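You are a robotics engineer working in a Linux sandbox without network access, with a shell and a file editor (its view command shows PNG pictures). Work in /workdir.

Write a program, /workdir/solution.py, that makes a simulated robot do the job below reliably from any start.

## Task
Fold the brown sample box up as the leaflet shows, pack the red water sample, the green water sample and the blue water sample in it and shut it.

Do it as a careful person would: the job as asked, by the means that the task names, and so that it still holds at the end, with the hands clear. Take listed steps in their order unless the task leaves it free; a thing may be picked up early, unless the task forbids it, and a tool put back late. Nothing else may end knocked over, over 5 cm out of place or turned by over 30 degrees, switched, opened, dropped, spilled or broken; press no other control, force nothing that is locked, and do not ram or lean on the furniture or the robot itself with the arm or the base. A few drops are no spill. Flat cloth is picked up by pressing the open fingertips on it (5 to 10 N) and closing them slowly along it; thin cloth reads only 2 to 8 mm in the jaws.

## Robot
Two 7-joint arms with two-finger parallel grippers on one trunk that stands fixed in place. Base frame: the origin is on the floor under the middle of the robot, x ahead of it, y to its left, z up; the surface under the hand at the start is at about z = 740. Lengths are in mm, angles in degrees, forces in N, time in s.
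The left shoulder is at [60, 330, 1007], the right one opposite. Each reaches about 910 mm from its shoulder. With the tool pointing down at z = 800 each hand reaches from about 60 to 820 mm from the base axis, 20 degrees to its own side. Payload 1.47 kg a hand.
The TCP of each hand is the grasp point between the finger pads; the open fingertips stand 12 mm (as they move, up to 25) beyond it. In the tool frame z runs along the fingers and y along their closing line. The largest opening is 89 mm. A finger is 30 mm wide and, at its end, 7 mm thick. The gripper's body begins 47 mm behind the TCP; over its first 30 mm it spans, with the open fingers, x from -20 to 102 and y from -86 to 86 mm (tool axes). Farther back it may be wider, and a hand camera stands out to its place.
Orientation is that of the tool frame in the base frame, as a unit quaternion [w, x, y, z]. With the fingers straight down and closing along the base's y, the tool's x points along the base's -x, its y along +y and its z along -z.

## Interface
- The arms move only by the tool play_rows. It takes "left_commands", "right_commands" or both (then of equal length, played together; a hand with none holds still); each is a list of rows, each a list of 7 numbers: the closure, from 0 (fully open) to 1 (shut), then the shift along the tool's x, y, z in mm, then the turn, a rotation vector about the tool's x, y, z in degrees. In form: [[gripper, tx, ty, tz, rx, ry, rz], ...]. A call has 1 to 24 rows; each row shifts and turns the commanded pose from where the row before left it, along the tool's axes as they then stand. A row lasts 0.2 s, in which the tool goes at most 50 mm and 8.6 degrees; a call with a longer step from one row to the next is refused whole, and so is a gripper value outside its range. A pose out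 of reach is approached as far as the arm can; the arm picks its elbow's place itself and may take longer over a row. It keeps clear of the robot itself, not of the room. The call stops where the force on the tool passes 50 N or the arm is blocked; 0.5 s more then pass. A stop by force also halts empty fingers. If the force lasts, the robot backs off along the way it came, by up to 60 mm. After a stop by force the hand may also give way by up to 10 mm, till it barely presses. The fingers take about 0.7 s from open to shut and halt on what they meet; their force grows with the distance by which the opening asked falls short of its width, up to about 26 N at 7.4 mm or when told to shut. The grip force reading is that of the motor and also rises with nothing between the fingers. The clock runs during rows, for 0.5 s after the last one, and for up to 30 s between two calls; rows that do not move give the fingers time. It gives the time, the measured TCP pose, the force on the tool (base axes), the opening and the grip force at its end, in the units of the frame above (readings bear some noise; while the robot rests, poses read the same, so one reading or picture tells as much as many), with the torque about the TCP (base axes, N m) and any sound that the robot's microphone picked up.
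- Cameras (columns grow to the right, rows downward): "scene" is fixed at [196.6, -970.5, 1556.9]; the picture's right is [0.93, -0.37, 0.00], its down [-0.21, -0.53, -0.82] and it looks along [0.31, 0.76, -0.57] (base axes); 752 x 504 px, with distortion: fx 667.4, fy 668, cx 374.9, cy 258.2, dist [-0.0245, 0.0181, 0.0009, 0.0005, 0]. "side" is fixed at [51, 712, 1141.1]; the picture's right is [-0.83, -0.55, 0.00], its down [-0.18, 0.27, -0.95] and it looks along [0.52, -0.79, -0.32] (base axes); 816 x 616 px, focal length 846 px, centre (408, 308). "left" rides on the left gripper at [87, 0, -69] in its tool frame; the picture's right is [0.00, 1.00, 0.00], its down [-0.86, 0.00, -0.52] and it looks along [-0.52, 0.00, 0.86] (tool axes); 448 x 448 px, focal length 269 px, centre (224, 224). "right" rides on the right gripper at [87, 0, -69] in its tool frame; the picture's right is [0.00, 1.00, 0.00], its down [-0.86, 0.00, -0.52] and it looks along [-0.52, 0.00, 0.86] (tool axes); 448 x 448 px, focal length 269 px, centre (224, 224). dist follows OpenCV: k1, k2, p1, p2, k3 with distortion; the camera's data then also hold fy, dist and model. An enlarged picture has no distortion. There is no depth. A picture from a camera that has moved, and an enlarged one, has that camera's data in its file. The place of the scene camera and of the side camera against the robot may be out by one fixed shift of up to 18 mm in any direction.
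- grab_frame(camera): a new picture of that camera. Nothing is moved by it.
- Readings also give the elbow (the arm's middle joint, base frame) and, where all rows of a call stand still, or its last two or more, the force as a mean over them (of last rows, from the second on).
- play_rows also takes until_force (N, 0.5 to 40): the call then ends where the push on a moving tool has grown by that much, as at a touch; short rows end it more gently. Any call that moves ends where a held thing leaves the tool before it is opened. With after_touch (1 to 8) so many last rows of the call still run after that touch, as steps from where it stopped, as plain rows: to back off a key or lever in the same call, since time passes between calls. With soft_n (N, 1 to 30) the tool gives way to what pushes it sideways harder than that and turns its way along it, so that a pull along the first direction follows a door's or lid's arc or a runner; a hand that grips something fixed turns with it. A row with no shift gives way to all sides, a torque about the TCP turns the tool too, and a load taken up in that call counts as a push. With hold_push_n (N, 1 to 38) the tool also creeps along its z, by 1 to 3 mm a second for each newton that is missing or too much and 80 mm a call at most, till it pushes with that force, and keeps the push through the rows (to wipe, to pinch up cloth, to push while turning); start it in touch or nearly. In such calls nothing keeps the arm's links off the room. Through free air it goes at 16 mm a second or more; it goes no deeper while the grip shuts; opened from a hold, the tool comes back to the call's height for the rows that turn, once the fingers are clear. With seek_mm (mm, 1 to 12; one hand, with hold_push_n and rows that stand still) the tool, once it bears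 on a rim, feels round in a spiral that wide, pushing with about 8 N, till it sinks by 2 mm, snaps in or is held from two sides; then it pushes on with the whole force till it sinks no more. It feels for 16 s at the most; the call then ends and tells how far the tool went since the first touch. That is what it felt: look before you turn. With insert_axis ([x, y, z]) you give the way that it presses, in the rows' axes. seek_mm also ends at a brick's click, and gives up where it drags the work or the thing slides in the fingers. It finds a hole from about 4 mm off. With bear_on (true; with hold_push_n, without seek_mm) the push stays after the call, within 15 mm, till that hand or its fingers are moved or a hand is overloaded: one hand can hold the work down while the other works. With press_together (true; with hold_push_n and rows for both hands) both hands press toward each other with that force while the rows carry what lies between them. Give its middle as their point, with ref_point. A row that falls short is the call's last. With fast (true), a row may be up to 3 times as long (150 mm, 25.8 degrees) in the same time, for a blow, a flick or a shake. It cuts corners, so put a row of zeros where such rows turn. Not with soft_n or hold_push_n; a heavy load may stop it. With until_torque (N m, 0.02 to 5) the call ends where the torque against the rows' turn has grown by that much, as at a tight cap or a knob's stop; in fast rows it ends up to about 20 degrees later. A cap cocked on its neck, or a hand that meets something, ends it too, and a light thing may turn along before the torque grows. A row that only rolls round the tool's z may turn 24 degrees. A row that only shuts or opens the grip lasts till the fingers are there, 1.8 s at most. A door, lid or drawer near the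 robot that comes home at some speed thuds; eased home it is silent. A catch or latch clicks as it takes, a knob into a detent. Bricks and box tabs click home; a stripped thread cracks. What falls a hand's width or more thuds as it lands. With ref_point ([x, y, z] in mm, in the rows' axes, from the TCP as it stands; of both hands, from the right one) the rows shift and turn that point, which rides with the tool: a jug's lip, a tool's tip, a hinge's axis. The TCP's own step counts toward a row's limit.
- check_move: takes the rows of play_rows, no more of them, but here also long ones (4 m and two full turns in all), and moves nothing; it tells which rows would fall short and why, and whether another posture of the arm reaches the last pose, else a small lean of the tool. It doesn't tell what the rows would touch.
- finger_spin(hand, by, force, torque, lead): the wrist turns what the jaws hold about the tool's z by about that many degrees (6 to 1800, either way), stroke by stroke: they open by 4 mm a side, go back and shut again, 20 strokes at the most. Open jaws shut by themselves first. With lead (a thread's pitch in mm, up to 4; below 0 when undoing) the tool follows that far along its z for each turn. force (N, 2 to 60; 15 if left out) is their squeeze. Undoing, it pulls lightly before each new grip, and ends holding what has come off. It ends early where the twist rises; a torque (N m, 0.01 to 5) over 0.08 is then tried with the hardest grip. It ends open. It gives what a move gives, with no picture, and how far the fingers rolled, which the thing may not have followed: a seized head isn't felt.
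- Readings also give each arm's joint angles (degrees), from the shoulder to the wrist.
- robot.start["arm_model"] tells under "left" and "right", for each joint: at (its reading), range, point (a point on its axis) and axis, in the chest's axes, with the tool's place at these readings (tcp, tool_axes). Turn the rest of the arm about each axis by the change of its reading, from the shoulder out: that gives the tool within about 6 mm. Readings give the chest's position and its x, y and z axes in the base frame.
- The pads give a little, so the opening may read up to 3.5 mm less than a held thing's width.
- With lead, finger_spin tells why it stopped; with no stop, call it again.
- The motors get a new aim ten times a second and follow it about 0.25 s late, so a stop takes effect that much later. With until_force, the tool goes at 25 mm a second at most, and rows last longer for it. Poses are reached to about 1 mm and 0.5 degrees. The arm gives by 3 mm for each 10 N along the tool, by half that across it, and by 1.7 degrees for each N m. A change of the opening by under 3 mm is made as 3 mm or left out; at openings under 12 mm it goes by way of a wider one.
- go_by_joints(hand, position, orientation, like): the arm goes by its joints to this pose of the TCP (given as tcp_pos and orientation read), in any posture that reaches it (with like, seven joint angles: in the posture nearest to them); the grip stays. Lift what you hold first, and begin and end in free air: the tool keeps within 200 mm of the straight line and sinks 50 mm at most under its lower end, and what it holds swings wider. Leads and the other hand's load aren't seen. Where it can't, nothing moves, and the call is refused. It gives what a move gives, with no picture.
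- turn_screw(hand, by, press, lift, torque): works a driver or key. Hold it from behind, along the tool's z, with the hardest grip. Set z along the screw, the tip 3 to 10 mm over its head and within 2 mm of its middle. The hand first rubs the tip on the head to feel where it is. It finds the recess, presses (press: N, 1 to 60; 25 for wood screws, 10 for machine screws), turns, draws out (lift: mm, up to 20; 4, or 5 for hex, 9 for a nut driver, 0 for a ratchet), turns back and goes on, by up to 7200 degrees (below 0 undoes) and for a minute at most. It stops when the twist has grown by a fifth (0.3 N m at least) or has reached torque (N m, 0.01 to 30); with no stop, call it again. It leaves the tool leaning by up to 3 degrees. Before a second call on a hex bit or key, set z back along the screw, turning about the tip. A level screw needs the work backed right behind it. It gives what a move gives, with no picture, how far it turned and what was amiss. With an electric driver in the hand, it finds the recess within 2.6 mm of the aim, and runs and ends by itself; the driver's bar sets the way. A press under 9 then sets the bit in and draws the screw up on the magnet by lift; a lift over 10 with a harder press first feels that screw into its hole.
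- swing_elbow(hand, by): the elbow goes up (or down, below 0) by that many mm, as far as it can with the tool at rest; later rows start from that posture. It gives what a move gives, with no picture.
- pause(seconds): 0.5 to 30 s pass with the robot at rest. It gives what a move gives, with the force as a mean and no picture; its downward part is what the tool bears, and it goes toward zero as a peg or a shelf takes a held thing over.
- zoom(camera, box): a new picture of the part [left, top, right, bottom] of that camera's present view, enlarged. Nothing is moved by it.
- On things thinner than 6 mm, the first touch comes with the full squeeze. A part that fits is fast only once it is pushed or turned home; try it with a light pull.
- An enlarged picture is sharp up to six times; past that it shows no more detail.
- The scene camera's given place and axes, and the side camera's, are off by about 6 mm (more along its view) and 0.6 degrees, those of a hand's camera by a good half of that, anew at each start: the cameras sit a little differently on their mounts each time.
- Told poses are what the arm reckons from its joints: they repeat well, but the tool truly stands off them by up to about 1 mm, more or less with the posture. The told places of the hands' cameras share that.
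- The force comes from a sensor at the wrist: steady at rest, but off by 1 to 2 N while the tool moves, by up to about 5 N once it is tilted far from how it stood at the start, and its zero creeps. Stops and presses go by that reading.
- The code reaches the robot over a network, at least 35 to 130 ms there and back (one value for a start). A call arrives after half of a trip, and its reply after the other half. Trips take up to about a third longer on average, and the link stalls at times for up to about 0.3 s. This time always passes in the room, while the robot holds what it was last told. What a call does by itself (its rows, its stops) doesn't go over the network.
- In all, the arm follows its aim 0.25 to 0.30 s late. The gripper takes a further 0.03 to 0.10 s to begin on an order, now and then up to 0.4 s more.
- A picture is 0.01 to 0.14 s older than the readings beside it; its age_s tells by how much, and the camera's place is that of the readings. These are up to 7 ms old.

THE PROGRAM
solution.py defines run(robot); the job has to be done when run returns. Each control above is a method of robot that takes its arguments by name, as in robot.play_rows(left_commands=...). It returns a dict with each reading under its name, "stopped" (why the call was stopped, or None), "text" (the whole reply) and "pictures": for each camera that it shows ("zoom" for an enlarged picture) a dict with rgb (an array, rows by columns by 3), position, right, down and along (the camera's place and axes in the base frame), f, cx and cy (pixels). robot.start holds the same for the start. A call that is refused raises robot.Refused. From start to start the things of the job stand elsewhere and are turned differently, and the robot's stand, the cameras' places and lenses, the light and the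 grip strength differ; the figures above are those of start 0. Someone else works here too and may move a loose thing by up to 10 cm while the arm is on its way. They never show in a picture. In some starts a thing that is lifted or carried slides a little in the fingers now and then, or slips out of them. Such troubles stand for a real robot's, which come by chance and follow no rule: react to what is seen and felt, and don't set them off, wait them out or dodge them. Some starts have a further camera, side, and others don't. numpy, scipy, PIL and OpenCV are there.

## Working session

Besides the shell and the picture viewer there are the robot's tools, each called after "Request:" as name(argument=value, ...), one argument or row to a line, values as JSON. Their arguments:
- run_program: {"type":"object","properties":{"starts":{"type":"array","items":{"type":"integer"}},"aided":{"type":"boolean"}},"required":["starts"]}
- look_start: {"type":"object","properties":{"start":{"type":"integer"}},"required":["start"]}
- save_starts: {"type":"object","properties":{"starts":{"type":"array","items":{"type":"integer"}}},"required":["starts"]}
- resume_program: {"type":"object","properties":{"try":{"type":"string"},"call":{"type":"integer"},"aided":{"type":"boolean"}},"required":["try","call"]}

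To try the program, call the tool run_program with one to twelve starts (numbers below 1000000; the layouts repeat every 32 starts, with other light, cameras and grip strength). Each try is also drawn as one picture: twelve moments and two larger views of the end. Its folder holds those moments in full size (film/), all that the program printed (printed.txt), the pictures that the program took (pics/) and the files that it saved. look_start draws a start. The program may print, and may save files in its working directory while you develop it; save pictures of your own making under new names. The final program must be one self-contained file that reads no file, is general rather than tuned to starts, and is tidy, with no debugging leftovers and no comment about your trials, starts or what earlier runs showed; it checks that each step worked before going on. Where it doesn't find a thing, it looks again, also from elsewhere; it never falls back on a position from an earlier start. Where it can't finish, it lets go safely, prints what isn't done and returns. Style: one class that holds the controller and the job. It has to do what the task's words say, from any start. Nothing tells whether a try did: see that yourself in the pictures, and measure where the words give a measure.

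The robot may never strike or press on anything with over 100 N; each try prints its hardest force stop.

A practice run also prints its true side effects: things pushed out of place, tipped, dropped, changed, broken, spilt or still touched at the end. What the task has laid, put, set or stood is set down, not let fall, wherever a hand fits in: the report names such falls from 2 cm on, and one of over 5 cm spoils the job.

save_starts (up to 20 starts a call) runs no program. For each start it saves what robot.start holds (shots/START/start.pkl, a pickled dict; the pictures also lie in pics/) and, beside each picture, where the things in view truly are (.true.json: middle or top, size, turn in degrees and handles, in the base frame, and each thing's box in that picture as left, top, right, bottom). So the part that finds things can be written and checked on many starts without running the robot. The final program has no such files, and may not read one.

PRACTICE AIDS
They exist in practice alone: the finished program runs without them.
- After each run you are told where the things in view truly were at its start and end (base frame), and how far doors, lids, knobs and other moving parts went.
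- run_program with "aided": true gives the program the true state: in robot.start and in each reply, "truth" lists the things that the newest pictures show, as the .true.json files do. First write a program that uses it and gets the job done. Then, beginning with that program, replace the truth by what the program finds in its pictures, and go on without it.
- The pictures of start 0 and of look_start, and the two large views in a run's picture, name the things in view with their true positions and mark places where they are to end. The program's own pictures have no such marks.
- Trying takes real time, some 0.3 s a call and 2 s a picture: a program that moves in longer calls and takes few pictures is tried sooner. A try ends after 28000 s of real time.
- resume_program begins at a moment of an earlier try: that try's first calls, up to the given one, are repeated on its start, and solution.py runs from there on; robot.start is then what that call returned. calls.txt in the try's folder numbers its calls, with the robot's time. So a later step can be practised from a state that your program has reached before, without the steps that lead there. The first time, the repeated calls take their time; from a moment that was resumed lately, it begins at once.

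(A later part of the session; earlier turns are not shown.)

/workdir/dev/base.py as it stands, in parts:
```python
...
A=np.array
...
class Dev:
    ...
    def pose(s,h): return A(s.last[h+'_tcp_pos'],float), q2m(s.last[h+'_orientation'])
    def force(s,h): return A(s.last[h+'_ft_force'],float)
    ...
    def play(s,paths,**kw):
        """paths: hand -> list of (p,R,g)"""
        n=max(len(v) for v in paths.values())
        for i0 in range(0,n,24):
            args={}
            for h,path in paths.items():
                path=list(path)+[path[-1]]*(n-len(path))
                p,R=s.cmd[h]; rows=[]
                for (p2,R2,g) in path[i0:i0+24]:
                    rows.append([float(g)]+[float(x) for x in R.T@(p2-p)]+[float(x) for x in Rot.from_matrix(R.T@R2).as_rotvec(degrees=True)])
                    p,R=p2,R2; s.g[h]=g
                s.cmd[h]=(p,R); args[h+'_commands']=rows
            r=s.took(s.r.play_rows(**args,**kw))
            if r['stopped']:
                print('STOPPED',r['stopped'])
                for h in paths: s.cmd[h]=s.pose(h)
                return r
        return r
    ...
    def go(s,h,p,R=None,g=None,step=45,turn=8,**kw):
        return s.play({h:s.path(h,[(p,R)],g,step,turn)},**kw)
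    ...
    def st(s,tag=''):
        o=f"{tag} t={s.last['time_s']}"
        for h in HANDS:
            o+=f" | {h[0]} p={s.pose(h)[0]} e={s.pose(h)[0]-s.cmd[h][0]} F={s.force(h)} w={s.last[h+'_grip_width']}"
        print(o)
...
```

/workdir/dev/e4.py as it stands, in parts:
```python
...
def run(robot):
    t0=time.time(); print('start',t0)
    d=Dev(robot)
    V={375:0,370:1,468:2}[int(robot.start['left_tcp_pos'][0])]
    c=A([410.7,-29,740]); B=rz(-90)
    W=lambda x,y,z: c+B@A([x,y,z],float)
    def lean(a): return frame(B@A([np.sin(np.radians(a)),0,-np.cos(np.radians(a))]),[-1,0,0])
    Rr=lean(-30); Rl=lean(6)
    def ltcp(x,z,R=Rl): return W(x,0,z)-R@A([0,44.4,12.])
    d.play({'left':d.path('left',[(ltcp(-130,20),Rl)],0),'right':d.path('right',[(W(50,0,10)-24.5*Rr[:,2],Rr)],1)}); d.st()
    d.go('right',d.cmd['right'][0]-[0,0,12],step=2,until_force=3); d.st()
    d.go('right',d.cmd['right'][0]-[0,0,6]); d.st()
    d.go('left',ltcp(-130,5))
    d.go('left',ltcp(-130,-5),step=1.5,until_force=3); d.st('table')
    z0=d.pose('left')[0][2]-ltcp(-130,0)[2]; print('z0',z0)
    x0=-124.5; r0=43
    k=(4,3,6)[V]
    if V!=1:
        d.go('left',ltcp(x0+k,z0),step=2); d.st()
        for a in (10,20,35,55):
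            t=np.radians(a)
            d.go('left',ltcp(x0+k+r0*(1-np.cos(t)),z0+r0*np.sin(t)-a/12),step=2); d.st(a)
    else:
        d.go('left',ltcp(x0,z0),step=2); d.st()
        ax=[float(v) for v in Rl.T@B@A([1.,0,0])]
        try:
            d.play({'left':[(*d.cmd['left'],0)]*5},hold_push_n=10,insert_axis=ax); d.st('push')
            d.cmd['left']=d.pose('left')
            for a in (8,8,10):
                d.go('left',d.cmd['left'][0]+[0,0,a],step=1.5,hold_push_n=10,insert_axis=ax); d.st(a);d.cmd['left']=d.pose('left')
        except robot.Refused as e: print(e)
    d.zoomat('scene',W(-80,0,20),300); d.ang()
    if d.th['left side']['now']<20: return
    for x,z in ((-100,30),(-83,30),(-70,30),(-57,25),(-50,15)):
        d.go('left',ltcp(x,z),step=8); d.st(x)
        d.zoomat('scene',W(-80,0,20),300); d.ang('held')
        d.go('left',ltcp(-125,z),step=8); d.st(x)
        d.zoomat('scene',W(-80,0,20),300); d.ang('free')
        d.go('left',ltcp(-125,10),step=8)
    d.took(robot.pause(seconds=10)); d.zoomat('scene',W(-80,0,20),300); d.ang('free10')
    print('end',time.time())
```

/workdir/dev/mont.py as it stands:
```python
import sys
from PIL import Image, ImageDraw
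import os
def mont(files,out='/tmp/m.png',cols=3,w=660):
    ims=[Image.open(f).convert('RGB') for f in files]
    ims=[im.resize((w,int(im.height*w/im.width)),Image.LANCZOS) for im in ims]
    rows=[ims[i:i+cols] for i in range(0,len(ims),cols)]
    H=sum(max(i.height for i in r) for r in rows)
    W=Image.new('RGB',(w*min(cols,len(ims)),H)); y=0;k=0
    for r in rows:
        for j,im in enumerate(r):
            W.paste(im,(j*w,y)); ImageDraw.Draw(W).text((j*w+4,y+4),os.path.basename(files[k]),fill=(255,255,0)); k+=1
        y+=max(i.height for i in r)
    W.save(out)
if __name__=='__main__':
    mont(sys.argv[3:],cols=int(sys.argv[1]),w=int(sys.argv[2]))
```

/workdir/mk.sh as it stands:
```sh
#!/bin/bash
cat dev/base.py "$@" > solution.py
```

Request:
run_program(
  starts=[3,35,67],
  aided=true,
)

```text
start 3: the program ran to its end; ended at 15 s after 11 calls; force stops 0; side effects: sample box is still touched; picture: runs/011_start3/film.png
truly, at the start (base frame, mm): brown sample box middle [411.0, -29.0, 741.0], turned -90.0 degrees; red water sample middle [525.0, -215.0, 754.0], turned 37.0 degrees; brown sample box inside top [412.0, -29.0, 743.0], turned -90.0 degrees; green water sample middle [722.0, -172.0, 754.0], turned 161.0 degrees; blue water sample middle [650.0, 210.0, 754.0], turned 4.0 degrees; brown sample box right side middle [411.0, -132.0, 741.0], turned to 0.0 degrees (shut 90.0, open 0.0); brown sample box right back ear middle [498.0, -132.0, 741.0], turned to 0.0 degrees (shut 90.0, open 0.0); brown sample box right front ear middle [320.0, -132.0, 741.0], turned to -0.0 degrees (shut 90.0, open 0.0); brown sample box left side middle [411.0, 74.0, 741.0], turned to 0.0 degrees (shut 90.0, open 0.0); brown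 sample box left front ear middle [320.0, 74.0, 741.0], turned to -0.0 degrees (shut 90.0, open 0.0); brown sample box right lid wing middle [585.0, -122.0, 741.0], turned to 0.0 degrees (shut 90.0, open 0.0); brown sample box left back ear middle [498.0, 74.0, 741.0], turned to 0.0 degrees (shut 90.0, open 0.0); brown sample box front wall middle [322.0, -29.0, 741.0], turned to -0.0 degrees (shut 90.0, open 0.0); brown sample box back wall middle [499.0, -29.0, 741.0], turned to -0.0 degrees (shut 90.0, open 0.0); brown sample box wall top middle [298.0, -29.0, 741.0], turned to -0.0 degrees (shut 90.0, open 0.0); brown sample box inner wall middle [273.0, -29.0, 741.0], turned to -0.0 degrees (shut 90.0, open 0.0)
truly, at the end (base frame, mm): brown sample box middle [412.0, -39.0, 741.0], turned -90.0 degrees; red water sample middle [525.0, -215.0, 754.0], turned 37.0 degrees; brown sample box inside top [413.0, -39.0, 743.0], turned -90.0 degrees; green water sample middle [722.0, -172.0, 754.0], turned 161.0 degrees; blue water sample middle [650.0, 210.0, 754.0], turned 4.0 degrees; brown sample box right side middle [412.0, -142.0, 742.0], turned to 1.2 degrees (shut 90.0, open 0.0); brown sample box left side middle [411.0, 64.0, 744.0], turned to 5.6 degrees (shut 90.0, open 0.0); brown sample box left back ear middle [499.0, 65.0, 744.0], turned to -0.0 degrees (shut 90.0, open 0.0); brown sample box right front ear middle [322.0, -142.0, 742.0], turned to 0.1 degrees (shut 90.0, open 0.0); brown sample box right back ear middle [500.0, -141.0, 742.0], turned to 0.1 degrees (shut 90.0, open 0.0); brown sample box front wall middle [323.0, -39.0, 742.0], turned to 0.2 degrees (shut 90.0, open 0.0); brown sample box left front ear middle [321.0, 64.0, 744.0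], turned to -0.0 degrees (shut 90.0, open 0.0); brown sample box back wall middle [500.0, -38.0, 742.0], turned to 0.0 degrees (shut 90.0, open 0.0); brown sample box wall top middle [299.0, -39.0, 742.0], turned to -0.0 degrees (shut 90.0, open 0.0); brown sample box inner wall middle [274.0, -40.0, 742.0], turned to -0.0 degrees (shut 90.0, open 0.0); brown sample box left lid wing middle [585.0, 55.0, 742.0], turned to -0.0 degrees (shut 90.0, open 0.0)
truly, parts that move: brown sample box right side turns from 90 (shut) to 0 (open) degrees: 0 at the start, 0 to 3.3 on the way, 1.2 at the end; brown sample box right back ear turns from 90 (shut) to 0 (open) degrees: 0 at the start, 0 to 0.1 on the way, 0.1 at the end; brown sample box right front ear turns from 90 (shut) to 0 (open) degrees: -0 at the start, -0 to 0.1 on the way, 0.1 at the end; brown sample box left side turns from 90 (shut) to 0 (open) degrees: 0 at the start, 0 to 10.1 on the way, 5.6 at the end; brown sample box left front ear turns from 90 (shut) to 0 (open) degrees: -0 at the start, -0 to -0 on the way, -0 at the end; brown sample box right lid wing turns from 90 (shut) to 0 (open) degrees: 0 at the start, 0 to 0 on the way, 0 at the end; brown sample box left back ear turns from 90 (shut) to 0 (open) degrees: 0 at the start, 0 to 0 on the way, -0 at the end; brown sample box front wall turns from 90 (shut) to 0 (open) degrees: -0 at the start, -0 to 0.2 on the way, 0.2 at the end
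start 1798373394.6995606
 t=2.0 | l p=[411.1  58.2 776.1] e=[ 0.4  0.1 -0.5] F=[0.2 0.1 0. ] w=88.9 | r p=[410.3 -90.7 770.8] e=[-0.4  0.6 -0.4] F=[ 0.4 -0.3  0.2] w=0.0
STOPPED stopped in row 4 (right hand): the force on the tool changed by as much as was asked; the commanded pose now lies on the row's line, as far along as the tool got
 t=3.4 | l p=[411.   58.2 776.3] e=[ 0.3  0.1 -0.3] F=[-0.1  0.1  0.5] w=88.9 | r p=[410.2 -91.6 766.3] e=[0. 0. 0.] F=[0.4 0.1 1.2] w=0.0
 t=4.2 | l p=[410.8  58.2 776.4] e=[ 0.1  0.1 -0.2] F=[0.  0.  0.5] w=88.9 | r p=[410.  -91.3 765.1] e=[-0.2  0.3  4.8] F=[-3.1 -2.5 14.4] w=0.0
STOPPED stopped in row 5 (left hand): the force on the tool changed by as much as was asked; the commanded pose now lies on the row's line, as far along as the tool got
table t=6.5 | l p=[410.4  58.7 757.4] e=[0. 0. 0.] F=[-0.3  0.2  0.4] w=88.9 | r p=[410.2 -91.5 765.9] e=[0.  0.1 5.6] F=[-0.4 -0.7  3.8] w=0.0
z0 0.824673486496863
 t=8.3 | l p=[411.1  50.6 757. ] e=[ 0.4  2.  -0.4] F=[-0.8  4.7  2. ] w=88.9 | r p=[410.5 -92.4 766. ] e=[ 0.3 -0.8  5.7] F=[-0.5 -2.4  4. ] w=0.0
10 t=9.7 | l p=[410.8  49.  762.6] e=[ 0.1  1.1 -1.4] F=[-0.3  3.5 -1.1] w=88.9 | r p=[410.7 -92.5 766.3] e=[ 0.5 -0.9  6. ] F=[-0.4 -2.6  4.8] w=0.0
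20 t=11.1 | l p=[410.7  48.4 768. ] e=[ 0.   2.4 -2.4] F=[ 0.1  4.7 -1.1] w=88.9 | r p=[410.5 -92.6 766.6] e=[ 0.3 -1.   6.3] F=[-1.1 -3.2  5.9] w=0.0
35 t=12.9 | l p=[410.7  45.9 776.1] e=[ 0.   5.1 -3. ] F=[-0.1  9.  -0.7] w=89.2 | r p=[410.7 -93.2 767. ] e=[ 0.5 -1.6  6.7] F=[-1.5 -5.3  7.6] w=0.0
55 t=15.0 | l p=[411.3  30.1 787.3] e=[ 0.6 -0.2 -0.7] F=[-0.1  0.   0.3] w=88.9 | r p=[410.5 -91.7 766.1] e=[ 0.3 -0.1  5.8] F=[ 0.3 -1.   3.8] w=0.0
 box [412.0, -39.0, 741.0] -90.0 0 {'Lside': 5.6, 'Rside': 1.2}

start 35: the program ran to its end; ended at 16 s after 11 calls; force stops 0; side effects: sample box is still touched; picture: runs/011_start35/film.png
truly, at the start (base frame, mm): brown sample box middle [411.0, -29.0, 741.0], turned -90.0 degrees; red water sample middle [525.0, -215.0, 754.0], turned 37.0 degrees; brown sample box inside top [412.0, -29.0, 743.0], turned -90.0 degrees; green water sample middle [722.0, -172.0, 754.0], turned 161.0 degrees; blue water sample middle [650.0, 210.0, 754.0], turned 4.0 degrees; brown sample box right lid wing middle [585.0, -122.0, 741.0], turned to 0.0 degrees (shut 90.0, open 0.0); brown sample box right back ear middle [498.0, -132.0, 741.0], turned to 0.0 degrees (shut 90.0, open 0.0); brown sample box left side middle [411.0, 74.0, 741.0], turned to 0.0 degrees (shut 90.0, open 0.0); brown sample box left front ear middle [320.0, 74.0, 741.0], turned to -0.0 degrees (shut 90.0, open 0.0); brown sample box right side middle [411.0, -132.0, 741.0], turned to 0.0 degrees (shut 90.0, open 0.0); brown sample box left back ear middle [498.0, 74.0, 741.0], turned to 0.0 degrees (shut 90.0, open 0.0); brown sample box lid middle [582.0, -29.0, 741.0], turned to -0.0 degrees (shut 90.0, open 0.0); brown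 sample box lid flap middle [660.0, -29.0, 741.0], turned to 0.0 degrees (shut 90.0, open 0.0); brown sample box front wall middle [322.0, -29.0, 741.0], turned to -0.0 degrees (shut 90.0, open 0.0); brown sample box back wall middle [499.0, -29.0, 741.0], turned to -0.0 degrees (shut 90.0, open 0.0); brown sample box wall top middle [298.0, -29.0, 741.0], turned to -0.0 degrees (shut 90.0, open 0.0)
truly, at the end (base frame, mm): brown sample box middle [411.0, -52.0, 741.0], turned -90.0 degrees; red water sample middle [525.0, -215.0, 754.0], turned 37.0 degrees; brown sample box inside top [413.0, -52.0, 743.0], turned -90.0 degrees; green water sample middle [722.0, -172.0, 754.0], turned 161.0 degrees; blue water sample middle [650.0, 210.0, 754.0], turned 4.0 degrees; brown sample box left side middle [411.0, 51.0, 742.0], turned to 2.2 degrees (shut 90.0, open 0.0); brown sample box right side middle [412.0, -156.0, 742.0], turned to 1.2 degrees (shut 90.0, open 0.0); brown sample box back wall middle [500.0, -52.0, 741.0], turned to 0.0 degrees (shut 90.0, open 0.0); brown sample box front wall middle [323.0, -53.0, 742.0], turned to 0.0 degrees (shut 90.0, open 0.0); brown sample box left back ear middle [498.0, 51.0, 742.0], turned to 0.0 degrees (shut 90.0, open 0.0); brown sample box left front ear middle [320.0, 50.0, 742.0], turned to -0.0 degrees (shut 90.0, open 0.0); brown sample box right back ear middle [500.0, -155.0, 742.0], turned to 0.0 degrees (shut 90.0, open 0.0); brown sample box right front ear middle [322.0, -156.0, 742.0], turned to 0.0 degrees (shut 90.0, open 0.0); brown sample box wall top middle [298.0, -53.0, 742.0], turned to -0.0 degrees (shut 90.0, open 0.0); brown sample box inner wall middle [274.0, -53.0, 742.0], turned to -0.0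 degrees (shut 90.0, open 0.0); brown sample box lid middle [583.0, -51.0, 742.0], turned to -0.0 degrees (shut 90.0, open 0.0)
truly, parts that move: brown sample box right lid wing turns from 90 (shut) to 0 (open) degrees: 0 at the start, 0 to 0 on the way, 0 at the end; brown sample box right back ear turns from 90 (shut) to 0 (open) degrees: 0 at the start, 0 to 0 on the way, 0 at the end; brown sample box left side turns from 90 (shut) to 0 (open) degrees: 0 at the start, 0 to 10.2 on the way, 2.2 at the end; brown sample box left front ear turns from 90 (shut) to 0 (open) degrees: -0 at the start, -0 to -0 on the way, -0 at the end; brown sample box right side turns from 90 (shut) to 0 (open) degrees: 0 at the start, 0 to 1.5 on the way, 1.2 at the end; brown sample box left back ear turns from 90 (shut) to 0 (open) degrees: 0 at the start, 0 to 0 on the way, 0 at the end; brown sample box lid turns from 90 (shut) to 0 (open) degrees: -0 at the start, -0 to -0 on the way, -0 at the end; brown sample box lid flap turns from 90 (shut) to 0 (open) degrees: 0 at the start, 0 to 0 on the way, 0 at the end
start 1798373395.155636
 t=2.2 | l p=[410.9  58.2 776.5] e=[ 0.2  0.1 -0.1] F=[0.5 0.1 0.1] w=88.8 | r p=[410.7 -91.4 771.8] e=[ 0.  -0.2  0.6] F=[ 0.5 -1.  -0.5] w=0.0
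STOPPED stopped in row 5 (right hand): the force on the tool changed by as much as was asked; the commanded pose now lies on the row's line, as far along as the tool got
 t=3.9 | l p=[410.6  58.3 776.7] e=[-0.1  0.2  0.1] F=[ 0.2  0.  -0.1] w=88.8 | r p=[410.9 -91.5 765.7] e=[0. 0. 0.] F=[ 0.7 -1.2  0.7] w=0.0
 t=4.7 | l p=[410.4  58.3 776.8] e=[-0.3  0.2  0.2] F=[ 0.3 -0.2  0. ] w=88.8 | r p=[410.9 -91.3 764.2] e=[0.  0.2 4.5] F=[-1.9 -4.2 13.2] w=0.0
STOPPED stopped in row 5 (left hand): the force on the tool changed by as much as was asked; the commanded pose now lies on the row's line, as far along as the tool got
table t=7.2 | l p=[410.4  58.6 757.2] e=[0. 0. 0.] F=[ 0.2 -0.3  0.2] w=88.8 | r p=[410.9 -91.2 765.4] e=[0.  0.3 5.7] F=[ 0.4 -2.   3.3] w=0.0
z0 0.6246734864969312
 t=8.6 | l p=[410.6  53.  757.2] e=[-0.1  0.4  0. ] F=[-0.2  1.   0.3] w=88.8 | r p=[410.9 -91.2 765.4] e=[0.  0.3 5.7] F=[ 0.4 -1.9  3.3] w=0.0
push t=10.2 | l p=[411.5  45.  757.3] e=[ 0.8 -7.6  0.1] F=[0.2 3.6 1.1] w=88.8 | r p=[411.1 -91.7 765.4] e=[ 0.2 -0.2  5.7] F=[ 0.9 -2.9  3.6] w=0.0
8 t=12.0 | l p=[411.   35.7 763.8] e=[-0.5 -9.3 -1.5] F=[ 0.2  4.7 -1.3] w=88.8 | r p=[411.2 -92.3 765.4] e=[ 0.3 -0.8  5.7] F=[ 0.6 -3.8  4.4] w=0.0
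8 t=13.8 | l p=[410.3  29.3 770.1] e=[-0.7 -6.4 -1.7] F=[ 0.4  6.2 -1.5] w=88.8 | r p=[411.7 -92.4 765.8] e=[ 0.8 -0.9  6.1] F=[ 0.5 -4.9  6. ] w=0.0
10 t=15.8 | l p=[410.9  17.4 784. ] e=[  0.6 -11.9   3.9] F=[ 0.1 -1.   0.3] w=88.8 | r p=[410.8 -91.3 765.3] e=[-0.1  0.2  5.6] F=[ 0.7 -1.6  3.5] w=0.0
 box [411.0, -52.0, 741.0] -90.0 0 {'Lside': 2.2, 'Rside': 1.2}

start 67: the program ran to its end; ended at 16 s after 11 calls; force stops 0; side effects: sample box is still touched; picture: runs/011_start67/film.png
truly, at the start (base frame, mm): brown sample box middle [411.0, -29.0, 741.0], turned -90.0 degrees; red water sample middle [525.0, -215.0, 754.0], turned 37.0 degrees; brown sample box inside top [412.0, -29.0, 743.0], turned -90.0 degrees; green water sample middle [722.0, -172.0, 754.0], turned 161.0 degrees; blue water sample middle [650.0, 210.0, 754.0], turned 4.0 degrees; brown sample box left back ear middle [498.0, 74.0, 741.0], turned to 0.0 degrees (shut 90.0, open 0.0); brown sample box left side middle [411.0, 74.0, 741.0], turned to 0.0 degrees (shut 90.0, open 0.0); brown sample box right back ear middle [498.0, -132.0, 741.0], turned to 0.0 degrees (shut 90.0, open 0.0); brown sample box right side middle [411.0, -132.0, 741.0], turned to 0.0 degrees (shut 90.0, open 0.0); brown sample box left lid wing middle [585.0, 64.0, 741.0], turned to 0.0 degrees (shut 90.0, open 0.0); brown sample box left front ear middle [320.0, 74.0, 741.0], turned to -0.0 degrees (shut 90.0, open 0.0); brown sample box back wall middle [499.0, -29.0, 741.0], turned to -0.0 degrees (shut 90.0, open 0.0); brown sample box right lid wing middle [585.0, -122.0, 741.0], turned to 0.0 degrees (shut 90.0, open 0.0); brown sample box right front ear middle [320.0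, -132.0, 741.0], turned to -0.0 degrees (shut 90.0, open 0.0); brown sample box lid middle [582.0, -29.0, 741.0], turned to -0.0 degrees (shut 90.0, open 0.0); brown sample box front wall middle [322.0, -29.0, 741.0], turned to -0.0 degrees (shut 90.0, open 0.0)
truly, at the end (base frame, mm): brown sample box middle [412.0, -40.0, 741.0], turned -90.0 degrees; red water sample middle [525.0, -215.0, 754.0], turned 37.0 degrees; brown sample box inside top [414.0, -40.0, 743.0], turned -90.0 degrees; green water sample middle [722.0, -172.0, 754.0], turned 161.0 degrees; blue water sample middle [650.0, 210.0, 754.0], turned 4.0 degrees; brown sample box left side middle [412.0, 63.0, 743.0], turned to 4.9 degrees (shut 90.0, open 0.0); brown sample box right side middle [412.0, -143.0, 742.0], turned to 1.1 degrees (shut 90.0, open 0.0); brown sample box left back ear middle [499.0, 63.0, 743.0], turned to -0.0 degrees (shut 90.0, open 0.0); brown sample box front wall middle [324.0, -40.0, 742.0], turned to 0.1 degrees (shut 90.0, open 0.0); brown sample box right back ear middle [500.0, -143.0, 742.0], turned to 0.1 degrees (shut 90.0, open 0.0); brown sample box back wall middle [500.0, -40.0, 741.0], turned to 0.0 degrees (shut 90.0, open 0.0); brown sample box right front ear middle [322.0, -143.0, 742.0], turned to 0.0 degrees (shut 90.0, open 0.0); brown sample box left front ear middle [321.0, 63.0, 743.0], turned to -0.0 degrees (shut 90.0, open 0.0); brown sample box wall top middle [299.0, -40.0, 742.0], turned to -0.0 degrees (shut 90.0, open 0.0); brown sample box inner wall middle [274.0, -40.0, 742.0], turned to -0.0 degrees (shut 90.0, open 0.0); brown sample box left lid wing middle [586.0, 53.0, 742.0], turned to -0.0 degrees (shut 90.0, open 0.0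)
truly, parts that move: brown sample box left back ear turns from 90 (shut) to 0 (open) degrees: 0 at the start, 0 to 0 on the way, -0 at the end; brown sample box left side turns from 90 (shut) to 0 (open) degrees: 0 at the start, 0 to 10.1 on the way, 4.9 at the end; brown sample box right back ear turns from 90 (shut) to 0 (open) degrees: 0 at the start, 0 to 0.1 on the way, 0.1 at the end; brown sample box right side turns from 90 (shut) to 0 (open) degrees: 0 at the start, 0 to 3.3 on the way, 1.1 at the end; brown sample box left lid wing turns from 90 (shut) to 0 (open) degrees: 0 at the start, 0 to 0 on the way, -0 at the end; brown sample box left front ear turns from 90 (shut) to 0 (open) degrees: -0 at the start, -0 to -0 on the way, -0 at the end; brown sample box back wall turns from 90 (shut) to 0 (open) degrees: -0 at the start, -0 to 1.1 on the way, 0 at the end; brown sample box right lid wing turns from 90 (shut) to 0 (open) degrees: 0 at the start, 0 to 0 on the way, 0 at the end
start 1798373394.6979623
 t=2.1 | l p=[410.   57.8 776.3] e=[-0.7 -0.3 -0.3] F=[-0.1  0.1 -0.1] w=88.8 | r p=[409.9 -91.1 771.8] e=[-0.8  0.2  0.6] F=[-0.1  0.1  0.2] w=0.0
STOPPED stopped in row 5 (right hand): the force on the tool changed by as much as was asked; the commanded pose now lies on the row's line, as far along as the tool got
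 t=3.7 | l p=[410.4  57.9 776.7] e=[-0.3 -0.2  0.1] F=[0.  0.1 0.3] w=88.8 | r p=[410.9 -91.1 766.2] e=[0. 0. 0.] F=[0.2 0.3 1.3] w=0.0
 t=4.5 | l p=[410.3  57.9 776.7] e=[-0.4 -0.2  0.1] F=[0.1 0.1 0.2] w=88.8 | r p=[410.9 -91.  765. ] e=[0.  0.1 4.8] F=[-2.4 -3.4 12.6] w=0.0
STOPPED stopped in row 6 (left hand): the force on the tool changed by as much as was asked; the commanded pose now lies on the row's line, as far along as the tool got
table t=7.2 | l p=[409.7  57.5 757.1] e=[0. 0. 0.] F=[-0.3  0.   0.8] w=88.8 | r p=[411.1 -91.1 766. ] e=[0.2 0.  5.8] F=[-0.5 -0.7  3.2] w=0.0
z0 0.5246734864969085
 t=9.1 | l p=[412.   49.3 756.7] e=[ 1.3  2.7 -0.4] F=[-0.3  4.2  1.7] w=88.8 | r p=[411.4 -91.9 766. ] e=[ 0.5 -0.8  5.8] F=[-0.1 -2.   3.6] w=0.0
10 t=10.5 | l p=[411.3  48.6 761.8] e=[ 0.6  2.7 -1.9] F=[ 0.4  3.4 -0.8] w=88.8 | r p=[411.4 -92.  766.3] e=[ 0.5 -0.9  6.1] F=[-0.7 -2.3  4.4] w=0.0
20 t=12.0 | l p=[411.1  48.2 768. ] e=[ 0.4  4.2 -2.1] F=[ 0.   4.8 -1.1] w=88.8 | r p=[411.4 -92.  766.6] e=[ 0.5 -0.9  6.4] F=[-1.  -3.3  6.3] w=0.0
35 t=13.8 | l p=[412.   44.8 776.1] e=[ 1.3  6.  -2.7] F=[ 0.   8.7 -1.1] w=89.3 | r p=[412.  -93.  767.2] e=[ 1.1 -1.9  7. ] F=[-0.7 -4.8  7.6] w=0.0
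55 t=15.9 | l p=[412.1  29.8 786.8] e=[ 1.4  1.5 -0.9] F=[0.2 0.2 0. ] w=88.8 | r p=[411.3 -91.3 765.9] e=[ 0.4 -0.2  5.7] F=[ 0.5 -0.3  3.1] w=0.0
 box [412.0, -40.0, 741.0] -90.0 0 {'Lside': 4.9, 'Rside': 1.1}
```

```bash
cd /workdir; for d in $(ls -d runs/* | tail -3); do echo $d; cat $d/printed.txt; done
```

```text
runs/011_start3
start 1798373394.6995606
 t=2.0 | l p=[411.1  58.2 776.1] e=[ 0.4  0.1 -0.5] F=[0.2 0.1 0. ] w=88.9 | r p=[410.3 -90.7 770.8] e=[-0.4  0.6 -0.4] F=[ 0.4 -0.3  0.2] w=0.0
STOPPED stopped in row 4 (right hand): the force on the tool changed by as much as was asked; the commanded pose now lies on the row's line, as far along as the tool got
 t=3.4 | l p=[411.   58.2 776.3] e=[ 0.3  0.1 -0.3] F=[-0.1  0.1  0.5] w=88.9 | r p=[410.2 -91.6 766.3] e=[0. 0. 0.] F=[0.4 0.1 1.2] w=0.0
 t=4.2 | l p=[410.8  58.2 776.4] e=[ 0.1  0.1 -0.2] F=[0.  0.  0.5] w=88.9 | r p=[410.  -91.3 765.1] e=[-0.2  0.3  4.8] F=[-3.1 -2.5 14.4] w=0.0
STOPPED stopped in row 5 (left hand): the force on the tool changed by as much as was asked; the commanded pose now lies on the row's line, as far along as the tool got
table t=6.5 | l p=[410.4  58.7 757.4] e=[0. 0. 0.] F=[-0.3  0.2  0.4] w=88.9 | r p=[410.2 -91.5 765.9] e=[0.  0.1 5.6] F=[-0.4 -0.7  3.8] w=0.0
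z0 0.824673486496863
 t=8.3 | l p=[411.1  50.6 757. ] e=[ 0.4  2.  -0.4] F=[-0.8  4.7  2. ] w=88.9 | r p=[410.5 -92.4 766. ] e=[ 0.3 -0.8  5.7] F=[-0.5 -2.4  4. ] w=0.0
10 t=9.7 | l p=[410.8  49.  762.6] e=[ 0.1  1.1 -1.4] F=[-0.3  3.5 -1.1] w=88.9 | r p=[410.7 -92.5 766.3] e=[ 0.5 -0.9  6. ] F=[-0.4 -2.6  4.8] w=0.0
20 t=11.1 | l p=[410.7  48.4 768. ] e=[ 0.   2.4 -2.4] F=[ 0.1  4.7 -1.1] w=88.9 | r p=[410.5 -92.6 766.6] e=[ 0.3 -1.   6.3] F=[-1.1 -3.2  5.9] w=0.0
35 t=12.9 | l p=[410.7  45.9 776.1] e=[ 0.   5.1 -3. ] F=[-0.1  9.  -0.7] w=89.2 | r p=[410.7 -93.2 767. ] e=[ 0.5 -1.6  6.7] F=[-1.5 -5.3  7.6] w=0.0
55 t=15.0 | l p=[411.3  30.1 787.3] e=[ 0.6 -0.2 -0.7] F=[-0.1  0.   0.3] w=88.9 | r p=[410.5 -91.7 766.1] e=[ 0.3 -0.1  5.8] F=[ 0.3 -1.   3.8] w=0.0
 box [412.0, -39.0, 741.0] -90.0 0 {'Lside': 5.6, 'Rside': 1.2}
runs/011_start35
start 1798373395.155636
 t=2.2 | l p=[410.9  58.2 776.5] e=[ 0.2  0.1 -0.1] F=[0.5 0.1 0.1] w=88.8 | r p=[410.7 -91.4 771.8] e=[ 0.  -0.2  0.6] F=[ 0.5 -1.  -0.5] w=0.0
STOPPED stopped in row 5 (right hand): the force on the tool changed by as much as was asked; the commanded pose now lies on the row's line, as far along as the tool got
 t=3.9 | l p=[410.6  58.3 776.7] e=[-0.1  0.2  0.1] F=[ 0.2  0.  -0.1] w=88.8 | r p=[410.9 -91.5 765.7] e=[0. 0. 0.] F=[ 0.7 -1.2  0.7] w=0.0
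 t=4.7 | l p=[410.4  58.3 776.8] e=[-0.3  0.2  0.2] F=[ 0.3 -0.2  0. ] w=88.8 | r p=[410.9 -91.3 764.2] e=[0.  0.2 4.5] F=[-1.9 -4.2 13.2] w=0.0
STOPPED stopped in row 5 (left hand): the force on the tool changed by as much as was asked; the commanded pose now lies on the row's line, as far along as the tool got
table t=7.2 | l p=[410.4  58.6 757.2] e=[0. 0. 0.] F=[ 0.2 -0.3  0.2] w=88.8 | r p=[410.9 -91.2 765.4] e=[0.  0.3 5.7] F=[ 0.4 -2.   3.3] w=0.0
z0 0.6246734864969312
 t=8.6 | l p=[410.6  53.  757.2] e=[-0.1  0.4  0. ] F=[-0.2  1.   0.3] w=88.8 | r p=[410.9 -91.2 765.4] e=[0.  0.3 5.7] F=[ 0.4 -1.9  3.3] w=0.0
push t=10.2 | l p=[411.5  45.  757.3] e=[ 0.8 -7.6  0.1] F=[0.2 3.6 1.1] w=88.8 | r p=[411.1 -91.7 765.4] e=[ 0.2 -0.2  5.7] F=[ 0.9 -2.9  3.6] w=0.0
8 t=12.0 | l p=[411.   35.7 763.8] e=[-0.5 -9.3 -1.5] F=[ 0.2  4.7 -1.3] w=88.8 | r p=[411.2 -92.3 765.4] e=[ 0.3 -0.8  5.7] F=[ 0.6 -3.8  4.4] w=0.0
8 t=13.8 | l p=[410.3  29.3 770.1] e=[-0.7 -6.4 -1.7] F=[ 0.4  6.2 -1.5] w=88.8 | r p=[411.7 -92.4 765.8] e=[ 0.8 -0.9  6.1] F=[ 0.5 -4.9  6. ] w=0.0
10 t=15.8 | l p=[410.9  17.4 784. ] e=[  0.6 -11.9   3.9] F=[ 0.1 -1.   0.3] w=88.8 | r p=[410.8 -91.3 765.3] e=[-0.1  0.2  5.6] F=[ 0.7 -1.6  3.5] w=0.0
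 box [411.0, -52.0, 741.0] -90.0 0 {'Lside': 2.2, 'Rside': 1.2}
runs/011_start67
start 1798373394.6979623
 t=2.1 | l p=[410.   57.8 776.3] e=[-0.7 -0.3 -0.3] F=[-0.1  0.1 -0.1] w=88.8 | r p=[409.9 -91.1 771.8] e=[-0.8  0.2  0.6] F=[-0.1  0.1  0.2] w=0.0
STOPPED stopped in row 5 (right hand): the force on the tool changed by as much as was asked; the commanded pose now lies on the row's line, as far along as the tool got
 t=3.7 | l p=[410.4  57.9 776.7] e=[-0.3 -0.2  0.1] F=[0.  0.1 0.3] w=88.8 | r p=[410.9 -91.1 766.2] e=[0. 0. 0.] F=[0.2 0.3 1.3] w=0.0
 t=4.5 | l p=[410.3  57.9 776.7] e=[-0.4 -0.2  0.1] F=[0.1 0.1 0.2] w=88.8 | r p=[410.9 -91.  765. ] e=[0.  0.1 4.8] F=[-2.4 -3.4 12.6] w=0.0
STOPPED stopped in row 6 (left hand): the force on the tool changed by as much as was asked; the commanded pose now lies on the row's line, as far along as the tool got
table t=7.2 | l p=[409.7  57.5 757.1] e=[0. 0. 0.] F=[-0.3  0.   0.8] w=88.8 | r p=[411.1 -91.1 766. ] e=[0.2 0.  5.8] F=[-0.5 -0.7  3.2] w=0.0
z0 0.5246734864969085
 t=9.1 | l p=[412.   49.3 756.7] e=[ 1.3  2.7 -0.4] F=[-0.3  4.2  1.7] w=88.8 | r p=[411.4 -91.9 766. ] e=[ 0.5 -0.8  5.8] F=[-0.1 -2.   3.6] w=0.0
10 t=10.5 | l p=[411.3  48.6 761.8] e=[ 0.6  2.7 -1.9] F=[ 0.4  3.4 -0.8] w=88.8 | r p=[411.4 -92.  766.3] e=[ 0.5 -0.9  6.1] F=[-0.7 -2.3  4.4] w=0.0
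20 t=12.0 | l p=[411.1  48.2 768. ] e=[ 0.4  4.2 -2.1] F=[ 0.   4.8 -1.1] w=88.8 | r p=[411.4 -92.  766.6] e=[ 0.5 -0.9  6.4] F=[-1.  -3.3  6.3] w=0.0
35 t=13.8 | l p=[412.   44.8 776.1] e=[ 1.3  6.  -2.7] F=[ 0.   8.7 -1.1] w=89.3 | r p=[412.  -93.  767.2] e=[ 1.1 -1.9  7. ] F=[-0.7 -4.8  7.6] w=0.0
55 t=15.9 | l p=[412.1  29.8 786.8] e=[ 1.4  1.5 -0.9] F=[0.2 0.2 0. ] w=88.8 | r p=[411.3 -91.3 765.9] e=[ 0.4 -0.2  5.7] F=[ 0.5 -0.3  3.1] w=0.0
 box [412.0, -40.0, 741.0] -90.0 0 {'Lside': 4.9, 'Rside': 1.1}
```

```bash
cd /workdir; python3 - <<'E'
s=open('dev/e4.py').read()
s=s.replace("""    d.go('right',d.cmd['right'][0]-[0,0,12],step=2,until_force=3); d.st()
    d.go('right',d.cmd['right'][0]-[0,0,6]); d.st()
""","""    d.go('right',d.cmd['right'][0]-[0,0,4])
    d.play({'right':[(*d.cmd['right'],1)]*6},hold_push_n=22,bear_on=True,insert_axis=[float(v) for v in Rr.T@A([0,0,-1.])]); d.st()
""").replace("W(50,0,10)","W(30,0,10)").replace("k=(4,3,6)[V]","k=(3,3,5)[V]")
s=s.replace("((-100,30),(-83,30),(-70,30),(-57,25),(-50,15))","((-100,30),(-83,30),(-70,30),(-57,25))")
s=s.replace("d.go('left',ltcp(x,z),step=8); d.st(x)","d.go('left',ltcp(x,z),step=8)").replace("d.go('left',ltcp(-125,z),step=8); d.st(x)","d.go('left',ltcp(-125,z),step=8)")
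open('dev/e4.py','w').write(s)
s=open('dev/base.py').read()
s=s.replace("print('STOPPED',r['stopped'])","print('STOPPED',r['stopped'][:90])")
s=s.replace("""o+=f" | {h[0]} p={s.pose(h)[0]} e={s.pose(h)[0]-s.cmd[h][0]} F={s.force(h)} w={s.last[h+'_grip_width']}\"""","""o+=f" | {h[0]} p={s.pose(h)[0]} e={np.linalg.norm(s.pose(h)[0]-s.cmd[h][0]):.1f} F={s.force(h)}\"""")
open('dev/base.py','w').write(s)
E
./mk.sh dev/e4.py
```

```text
(no output)
```

Request:
run_program(
  starts=[35,67],
  aided=true,
)

```text
start 35: the program ran to its end; ended at 18 s after 11 calls; force stops 0; side effects: sample box is still touched; picture: runs/012_start35/film.png
truly, at the start (base frame, mm): brown sample box middle [411.0, -29.0, 741.0], turned -90.0 degrees; red water sample middle [525.0, -215.0, 754.0], turned 37.0 degrees; brown sample box inside top [412.0, -29.0, 743.0], turned -90.0 degrees; green water sample middle [722.0, -172.0, 754.0], turned 161.0 degrees; blue water sample middle [650.0, 210.0, 754.0], turned 4.0 degrees; brown sample box right lid wing middle [585.0, -122.0, 741.0], turned to 0.0 degrees (shut 90.0, open 0.0); brown sample box right back ear middle [498.0, -132.0, 741.0], turned to 0.0 degrees (shut 90.0, open 0.0); brown sample box left side middle [411.0, 74.0, 741.0], turned to 0.0 degrees (shut 90.0, open 0.0); brown sample box left front ear middle [320.0, 74.0, 741.0], turned to -0.0 degrees (shut 90.0, open 0.0); brown sample box right side middle [411.0, -132.0, 741.0], turned to 0.0 degrees (shut 90.0, open 0.0); brown sample box left back ear middle [498.0, 74.0, 741.0], turned to 0.0 degrees (shut 90.0, open 0.0); brown sample box lid middle [582.0, -29.0, 741.0], turned to -0.0 degrees (shut 90.0, open 0.0); brown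 sample box lid flap middle [660.0, -29.0, 741.0], turned to 0.0 degrees (shut 90.0, open 0.0); brown sample box front wall middle [322.0, -29.0, 741.0], turned to -0.0 degrees (shut 90.0, open 0.0); brown sample box back wall middle [499.0, -29.0, 741.0], turned to -0.0 degrees (shut 90.0, open 0.0); brown sample box wall top middle [298.0, -29.0, 741.0], turned to -0.0 degrees (shut 90.0, open 0.0)
truly, at the end (base frame, mm): brown sample box middle [411.0, -28.0, 741.0], turned -90.0 degrees; red water sample middle [525.0, -215.0, 754.0], turned 37.0 degrees; brown sample box inside top [413.0, -28.0, 743.0], turned -90.0 degrees; green water sample middle [722.0, -172.0, 754.0], turned 161.0 degrees; blue water sample middle [650.0, 210.0, 754.0], turned 4.0 degrees; brown sample box left side middle [411.0, 75.0, 743.0], turned to 4.7 degrees (shut 90.0, open 0.0); brown sample box right side middle [411.0, -131.0, 741.0], turned to 0.1 degrees (shut 90.0, open 0.0); brown sample box back wall middle [499.0, -28.0, 741.0], turned to 0.1 degrees (shut 90.0, open 0.0); brown sample box front wall middle [323.0, -28.0, 742.0], turned to 0.0 degrees (shut 90.0, open 0.0); brown sample box left back ear middle [499.0, 75.0, 743.0], turned to 0.1 degrees (shut 90.0, open 0.0); brown sample box left front ear middle [321.0, 75.0, 743.0], turned to -0.0 degrees (shut 90.0, open 0.0); brown sample box right back ear middle [499.0, -131.0, 741.0], turned to 0.1 degrees (shut 90.0, open 0.0); brown sample box right front ear middle [321.0, -131.0, 742.0], turned to 0.0 degrees (shut 90.0, open 0.0); brown sample box wall top middle [298.0, -28.0, 742.0], turned to -0.0 degrees (shut 90.0, open 0.0); brown sample box inner wall middle [273.0, -28.0, 742.0], turned to -0.0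 degrees (shut 90.0, open 0.0); brown sample box lid middle [582.0, -28.0, 742.0], turned to -0.0 degrees (shut 90.0, open 0.0)
truly, parts that move: brown sample box right lid wing turns from 90 (shut) to 0 (open) degrees: 0 at the start, 0 to 0 on the way, 0 at the end; brown sample box right back ear turns from 90 (shut) to 0 (open) degrees: 0 at the start, 0 to 0.1 on the way, 0.1 at the end; brown sample box left side turns from 90 (shut) to 0 (open) degrees: 0 at the start, 0 to 17.9 on the way, 4.7 at the end; brown sample box left front ear turns from 90 (shut) to 0 (open) degrees: -0 at the start, -0 to -0 on the way, -0 at the end; brown sample box right side turns from 90 (shut) to 0 (open) degrees: 0 at the start, 0 to 0.1 on the way, 0.1 at the end; brown sample box left back ear turns from 90 (shut) to 0 (open) degrees: 0 at the start, 0 to 0.1 on the way, 0.1 at the end; brown sample box lid turns from 90 (shut) to 0 (open) degrees: -0 at the start, -0 to -0 on the way, -0 at the end; brown sample box lid flap turns from 90 (shut) to 0 (open) degrees: 0 at the start, 0 to 0 on the way, 0 at the end
start 1798373541.6259637
 t=3.2 | l p=[410.8  57.9 776.5] e=0.2 F=[ 0.4 -0.1  0.1] | r p=[411.3 -71.1 771.1] e=0.6 F=[ 0.8 -0.5 -0.3]
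 t=6.6 | l p=[410.6  57.9 776.6] e=0.2 F=[ 0.3 -0.3  0.1] | r p=[411.3 -70.8 763.8] e=3.5 F=[-3.2 -6.1 21.5]
STOPPED stopped in row 6 (left hand): the force on the tool changed by as much as was asked; the c
table t=9.2 | l p=[410.2  57.9 757.2] e=0.0 F=[0.4 0.1 0.7] | r p=[411.4 -70.7 763.8] e=3.5 F=[-2.9 -6.  21.5]
z0 0.6246734864969312
 t=10.4 | l p=[410.9  53.3 757.6] e=0.8 F=[0.  2.  1.1] | r p=[411.4 -70.7 763.8] e=3.5 F=[-3.  -6.  21.5]
push t=12.0 | l p=[411.4  52.4 756.8] e=0.8 F=[-1.1 11.   4.2] | r p=[411.5 -70.7 763.8] e=3.6 F=[-2.8 -6.1 21.2]
8 t=13.8 | l p=[411.2  52.1 762.2] e=2.6 F=[ 0.3  9.9 -0.8] | r p=[411.5 -70.7 763.8] e=3.6 F=[-2.7 -6.1 21.5]
8 t=15.6 | l p=[411.3  50.2 770.3] e=1.9 F=[ 0.1  7.8 -1.5] | r p=[411.5 -70.7 763.8] e=3.6 F=[-2.8 -6.  21.3]
10 t=17.6 | l p=[411.3  35.  781.9] e=15.3 F=[ 0.  -0.5  0. ] | r p=[411.6 -70.7 763.8] e=3.6 F=[-3.1 -6.  21.9]
 box [411.0, -28.0, 741.0] -90.0 0 {'Lside': 4.7}

start 67: the program ran to its end; ended at 48 s after 33 calls; force stops 0; side effects: sample box is still touched; picture: runs/012_start67/film.png
truly, at the start (base frame, mm): brown sample box middle [411.0, -29.0, 741.0], turned -90.0 degrees; red water sample middle [525.0, -215.0, 754.0], turned 37.0 degrees; brown sample box inside top [412.0, -29.0, 743.0], turned -90.0 degrees; green water sample middle [722.0, -172.0, 754.0], turned 161.0 degrees; blue water sample middle [650.0, 210.0, 754.0], turned 4.0 degrees; brown sample box left back ear middle [498.0, 74.0, 741.0], turned to 0.0 degrees (shut 90.0, open 0.0); brown sample box left side middle [411.0, 74.0, 741.0], turned to 0.0 degrees (shut 90.0, open 0.0); brown sample box right back ear middle [498.0, -132.0, 741.0], turned to 0.0 degrees (shut 90.0,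 open 0.0); brown sample box right side middle [411.0, -132.0, 741.0], turned to 0.0 degrees (shut 90.0, open 0.0); brown sample box left lid wing middle [585.0, 64.0, 741.0], turned to 0.0 degrees (shut 90.0, open 0.0); brown sample box left front ear middle [320.0, 74.0, 741.0], turned to -0.0 degrees (shut 90.0, open 0.0); brown sample box back wall middle [499.0, -29.0, 741.0], turned to -0.0 degrees (shut 90.0, open 0.0); brown sample box right lid wing middle [585.0, -122.0, 741.0], turned to 0.0 degrees (shut 90.0, open 0.0); brown sample box right front ear middle [320.0, -132.0, 741.0], turned to -0.0 degrees (shut 90.0, open 0.0); brown sample box lid middle [582.0, -29.0, 741.0], turned to -0.0 degrees (shut 90.0, open 0.0); brown sample box front wall middle [322.0, -29.0, 741.0], turned to -0.0 degrees (shut 90.0, open 0.0)
truly, at the end (base frame, mm): brown sample box middle [415.0, -31.0, 741.0], turned -89.0 degrees; red water sample middle [525.0, -215.0, 754.0], turned 37.0 degrees; brown sample box inside top [417.0, -31.0, 743.0], turned -89.0 degrees; green water sample middle [722.0, -172.0, 754.0], turned 161.0 degrees; blue water sample middle [650.0, 210.0, 754.0], turned 4.0 degrees; brown sample box left side middle [414.0, 65.0, 757.0], turned to 47.2 degrees (shut 90.0, open 0.0); brown sample box right side middle [416.0, -134.0, 742.0], turned to 0.1 degrees (shut 90.0, open 0.0); brown sample box left front ear middle [324.0, 64.0, 757.0], turned to -0.0 degrees (shut 90.0, open 0.0); brown sample box left back ear middle [501.0, 66.0, 757.0], turned to 0.1 degrees (shut 90.0, open 0.0); brown sample box front wall middle [327.0, -32.0, 741.0], turned to 0.0 degrees (shut 90.0, open 0.0); brown sample box back wall middle [503.0, -30.0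, 741.0], turned to 0.1 degrees (shut 90.0, open 0.0); brown sample box right back ear middle [504.0, -133.0, 742.0], turned to 0.1 degrees (shut 90.0, open 0.0); brown sample box right front ear middle [326.0, -135.0, 742.0], turned to 0.0 degrees (shut 90.0, open 0.0); brown sample box wall top middle [302.0, -32.0, 742.0], turned to -0.0 degrees (shut 90.0, open 0.0); brown sample box inner wall middle [277.0, -33.0, 742.0], turned to -0.0 degrees (shut 90.0, open 0.0); brown sample box lid middle [586.0, -29.0, 742.0], turned to -0.1 degrees (shut 90.0, open 0.0)
truly, parts that move: brown sample box left back ear turns from 90 (shut) to 0 (open) degrees: 0 at the start, 0 to 0.1 on the way, 0.1 at the end; brown sample box left side turns from 90 (shut) to 0 (open) degrees: 0 at the start, 0 to 91.1 on the way, 47.2 at the end; brown sample box right back ear turns from 90 (shut) to 0 (open) degrees: 0 at the start, 0 to 0.1 on the way, 0.1 at the end; brown sample box right side turns from 90 (shut) to 0 (open) degrees: 0 at the start, 0 to 0.1 on the way, 0.1 at the end; brown sample box left lid wing turns from 90 (shut) to 0 (open) degrees: 0 at the start, 0 to 0 on the way, -0 at the end; brown sample box left front ear turns from 90 (shut) to 0 (open) degrees: -0 at the start, -0 to -0 on the way, -0 at the end; brown sample box back wall turns from 90 (shut) to 0 (open) degrees: -0 at the start, -0 to 0.1 on the way, 0.1 at the end; brown sample box right lid wing turns from 90 (shut) to 0 (open) degrees: 0 at the start, 0 to 0 on the way, 0 at the end
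start 1798373540.6073675
 t=2.1 | l p=[410.6  57.9 776.2] e=0.4 F=[ 0.   0.  -0.2] | r p=[410.3 -71.4 770.8] e=0.6 F=[0.1 0.  0.3]
 t=4.8 | l p=[410.2  57.8 777.1] e=0.8 F=[ 0.2 -0.1  0. ] | r p=[410.7 -71.  764.7] e=2.5 F=[-4.5 -6.8 22.2]
STOPPED stopped in row 6 (left hand): the force on the tool changed by as much as was asked; the c
table t=7.4 | l p=[410.4  57.5 757. ] e=0.0 F=[-0.1  0.2  0.5] | r p=[410.8 -70.8 764.7] e=2.6 F=[-4.2 -6.2 21.9]
z0 0.42467348649688574
 t=9.2 | l p=[410.4  52.8 756.6] e=5.2 F=[-1.3  9.8  3.3] | r p=[410.9 -70.7 764.7] e=2.6 F=[-3.8 -6.  21.9]
10 t=10.7 | l p=[410.4  52.7 760.6] e=6.5 F=[ 0.1  9.2 -0.7] | r p=[410.9 -70.7 764.7] e=2.6 F=[-4.1 -6.4 22.1]
20 t=12.1 | l p=[410.5  51.7 766.1] e=7.8 F=[-0.5 10.4 -1.4] | r p=[410.9 -70.7 764.7] e=2.6 F=[-3.8 -6.3 21.9]
35 t=14.0 | l p=[410.7  47.1 776.9] e=7.5 F=[-0.9 11.9  1.9] | r p=[411.  -70.7 764.7] e=2.6 F=[-3.8 -6.3 22.1]
55 t=16.0 | l p=[410.7  36.3 789.1] e=7.2 F=[-3.4 11.9  8.4] | r p=[411.1 -70.8 764.7] e=2.6 F=[-3.4 -6.3 21.7]
 box [411.0, -28.0, 741.0] -90.0 0 {'Lside': 50.6}
held box [411.0, -28.0, 741.0] -90.0 0 {'Lside': 51.5}
free box [411.0, -28.0, 741.0] -90.0 0 {'Lside': 23.3}
held box [412.0, -28.0, 741.0] -90.0 0 {'Lside': 85.3}
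free box [412.0, -28.0, 741.0] -90.0 0 {'Lside': 41.2}
held box [413.0, -30.0, 741.0] -90.0 0 {'Lside': 91.1}
free box [413.0, -30.0, 741.0] -90.0 0 {'Lside': 45.7}
held box [416.0, -36.0, 741.0] -90.0 0 {'Lside': 89.9}
free box [415.0, -32.0, 741.0] -89.0 0 {'Lside': 47.2}
free10 box [415.0, -31.0, 741.0] -89.0 0 {'Lside': 47.2}
end 1798373732.9765615
```

```bash
cd /workdir; python3 dev/mont.py 3 600 $(ls runs/012_start67/pics/*zoom.png | sed -n '1p;4,8p')
```

```text
(no output)
```

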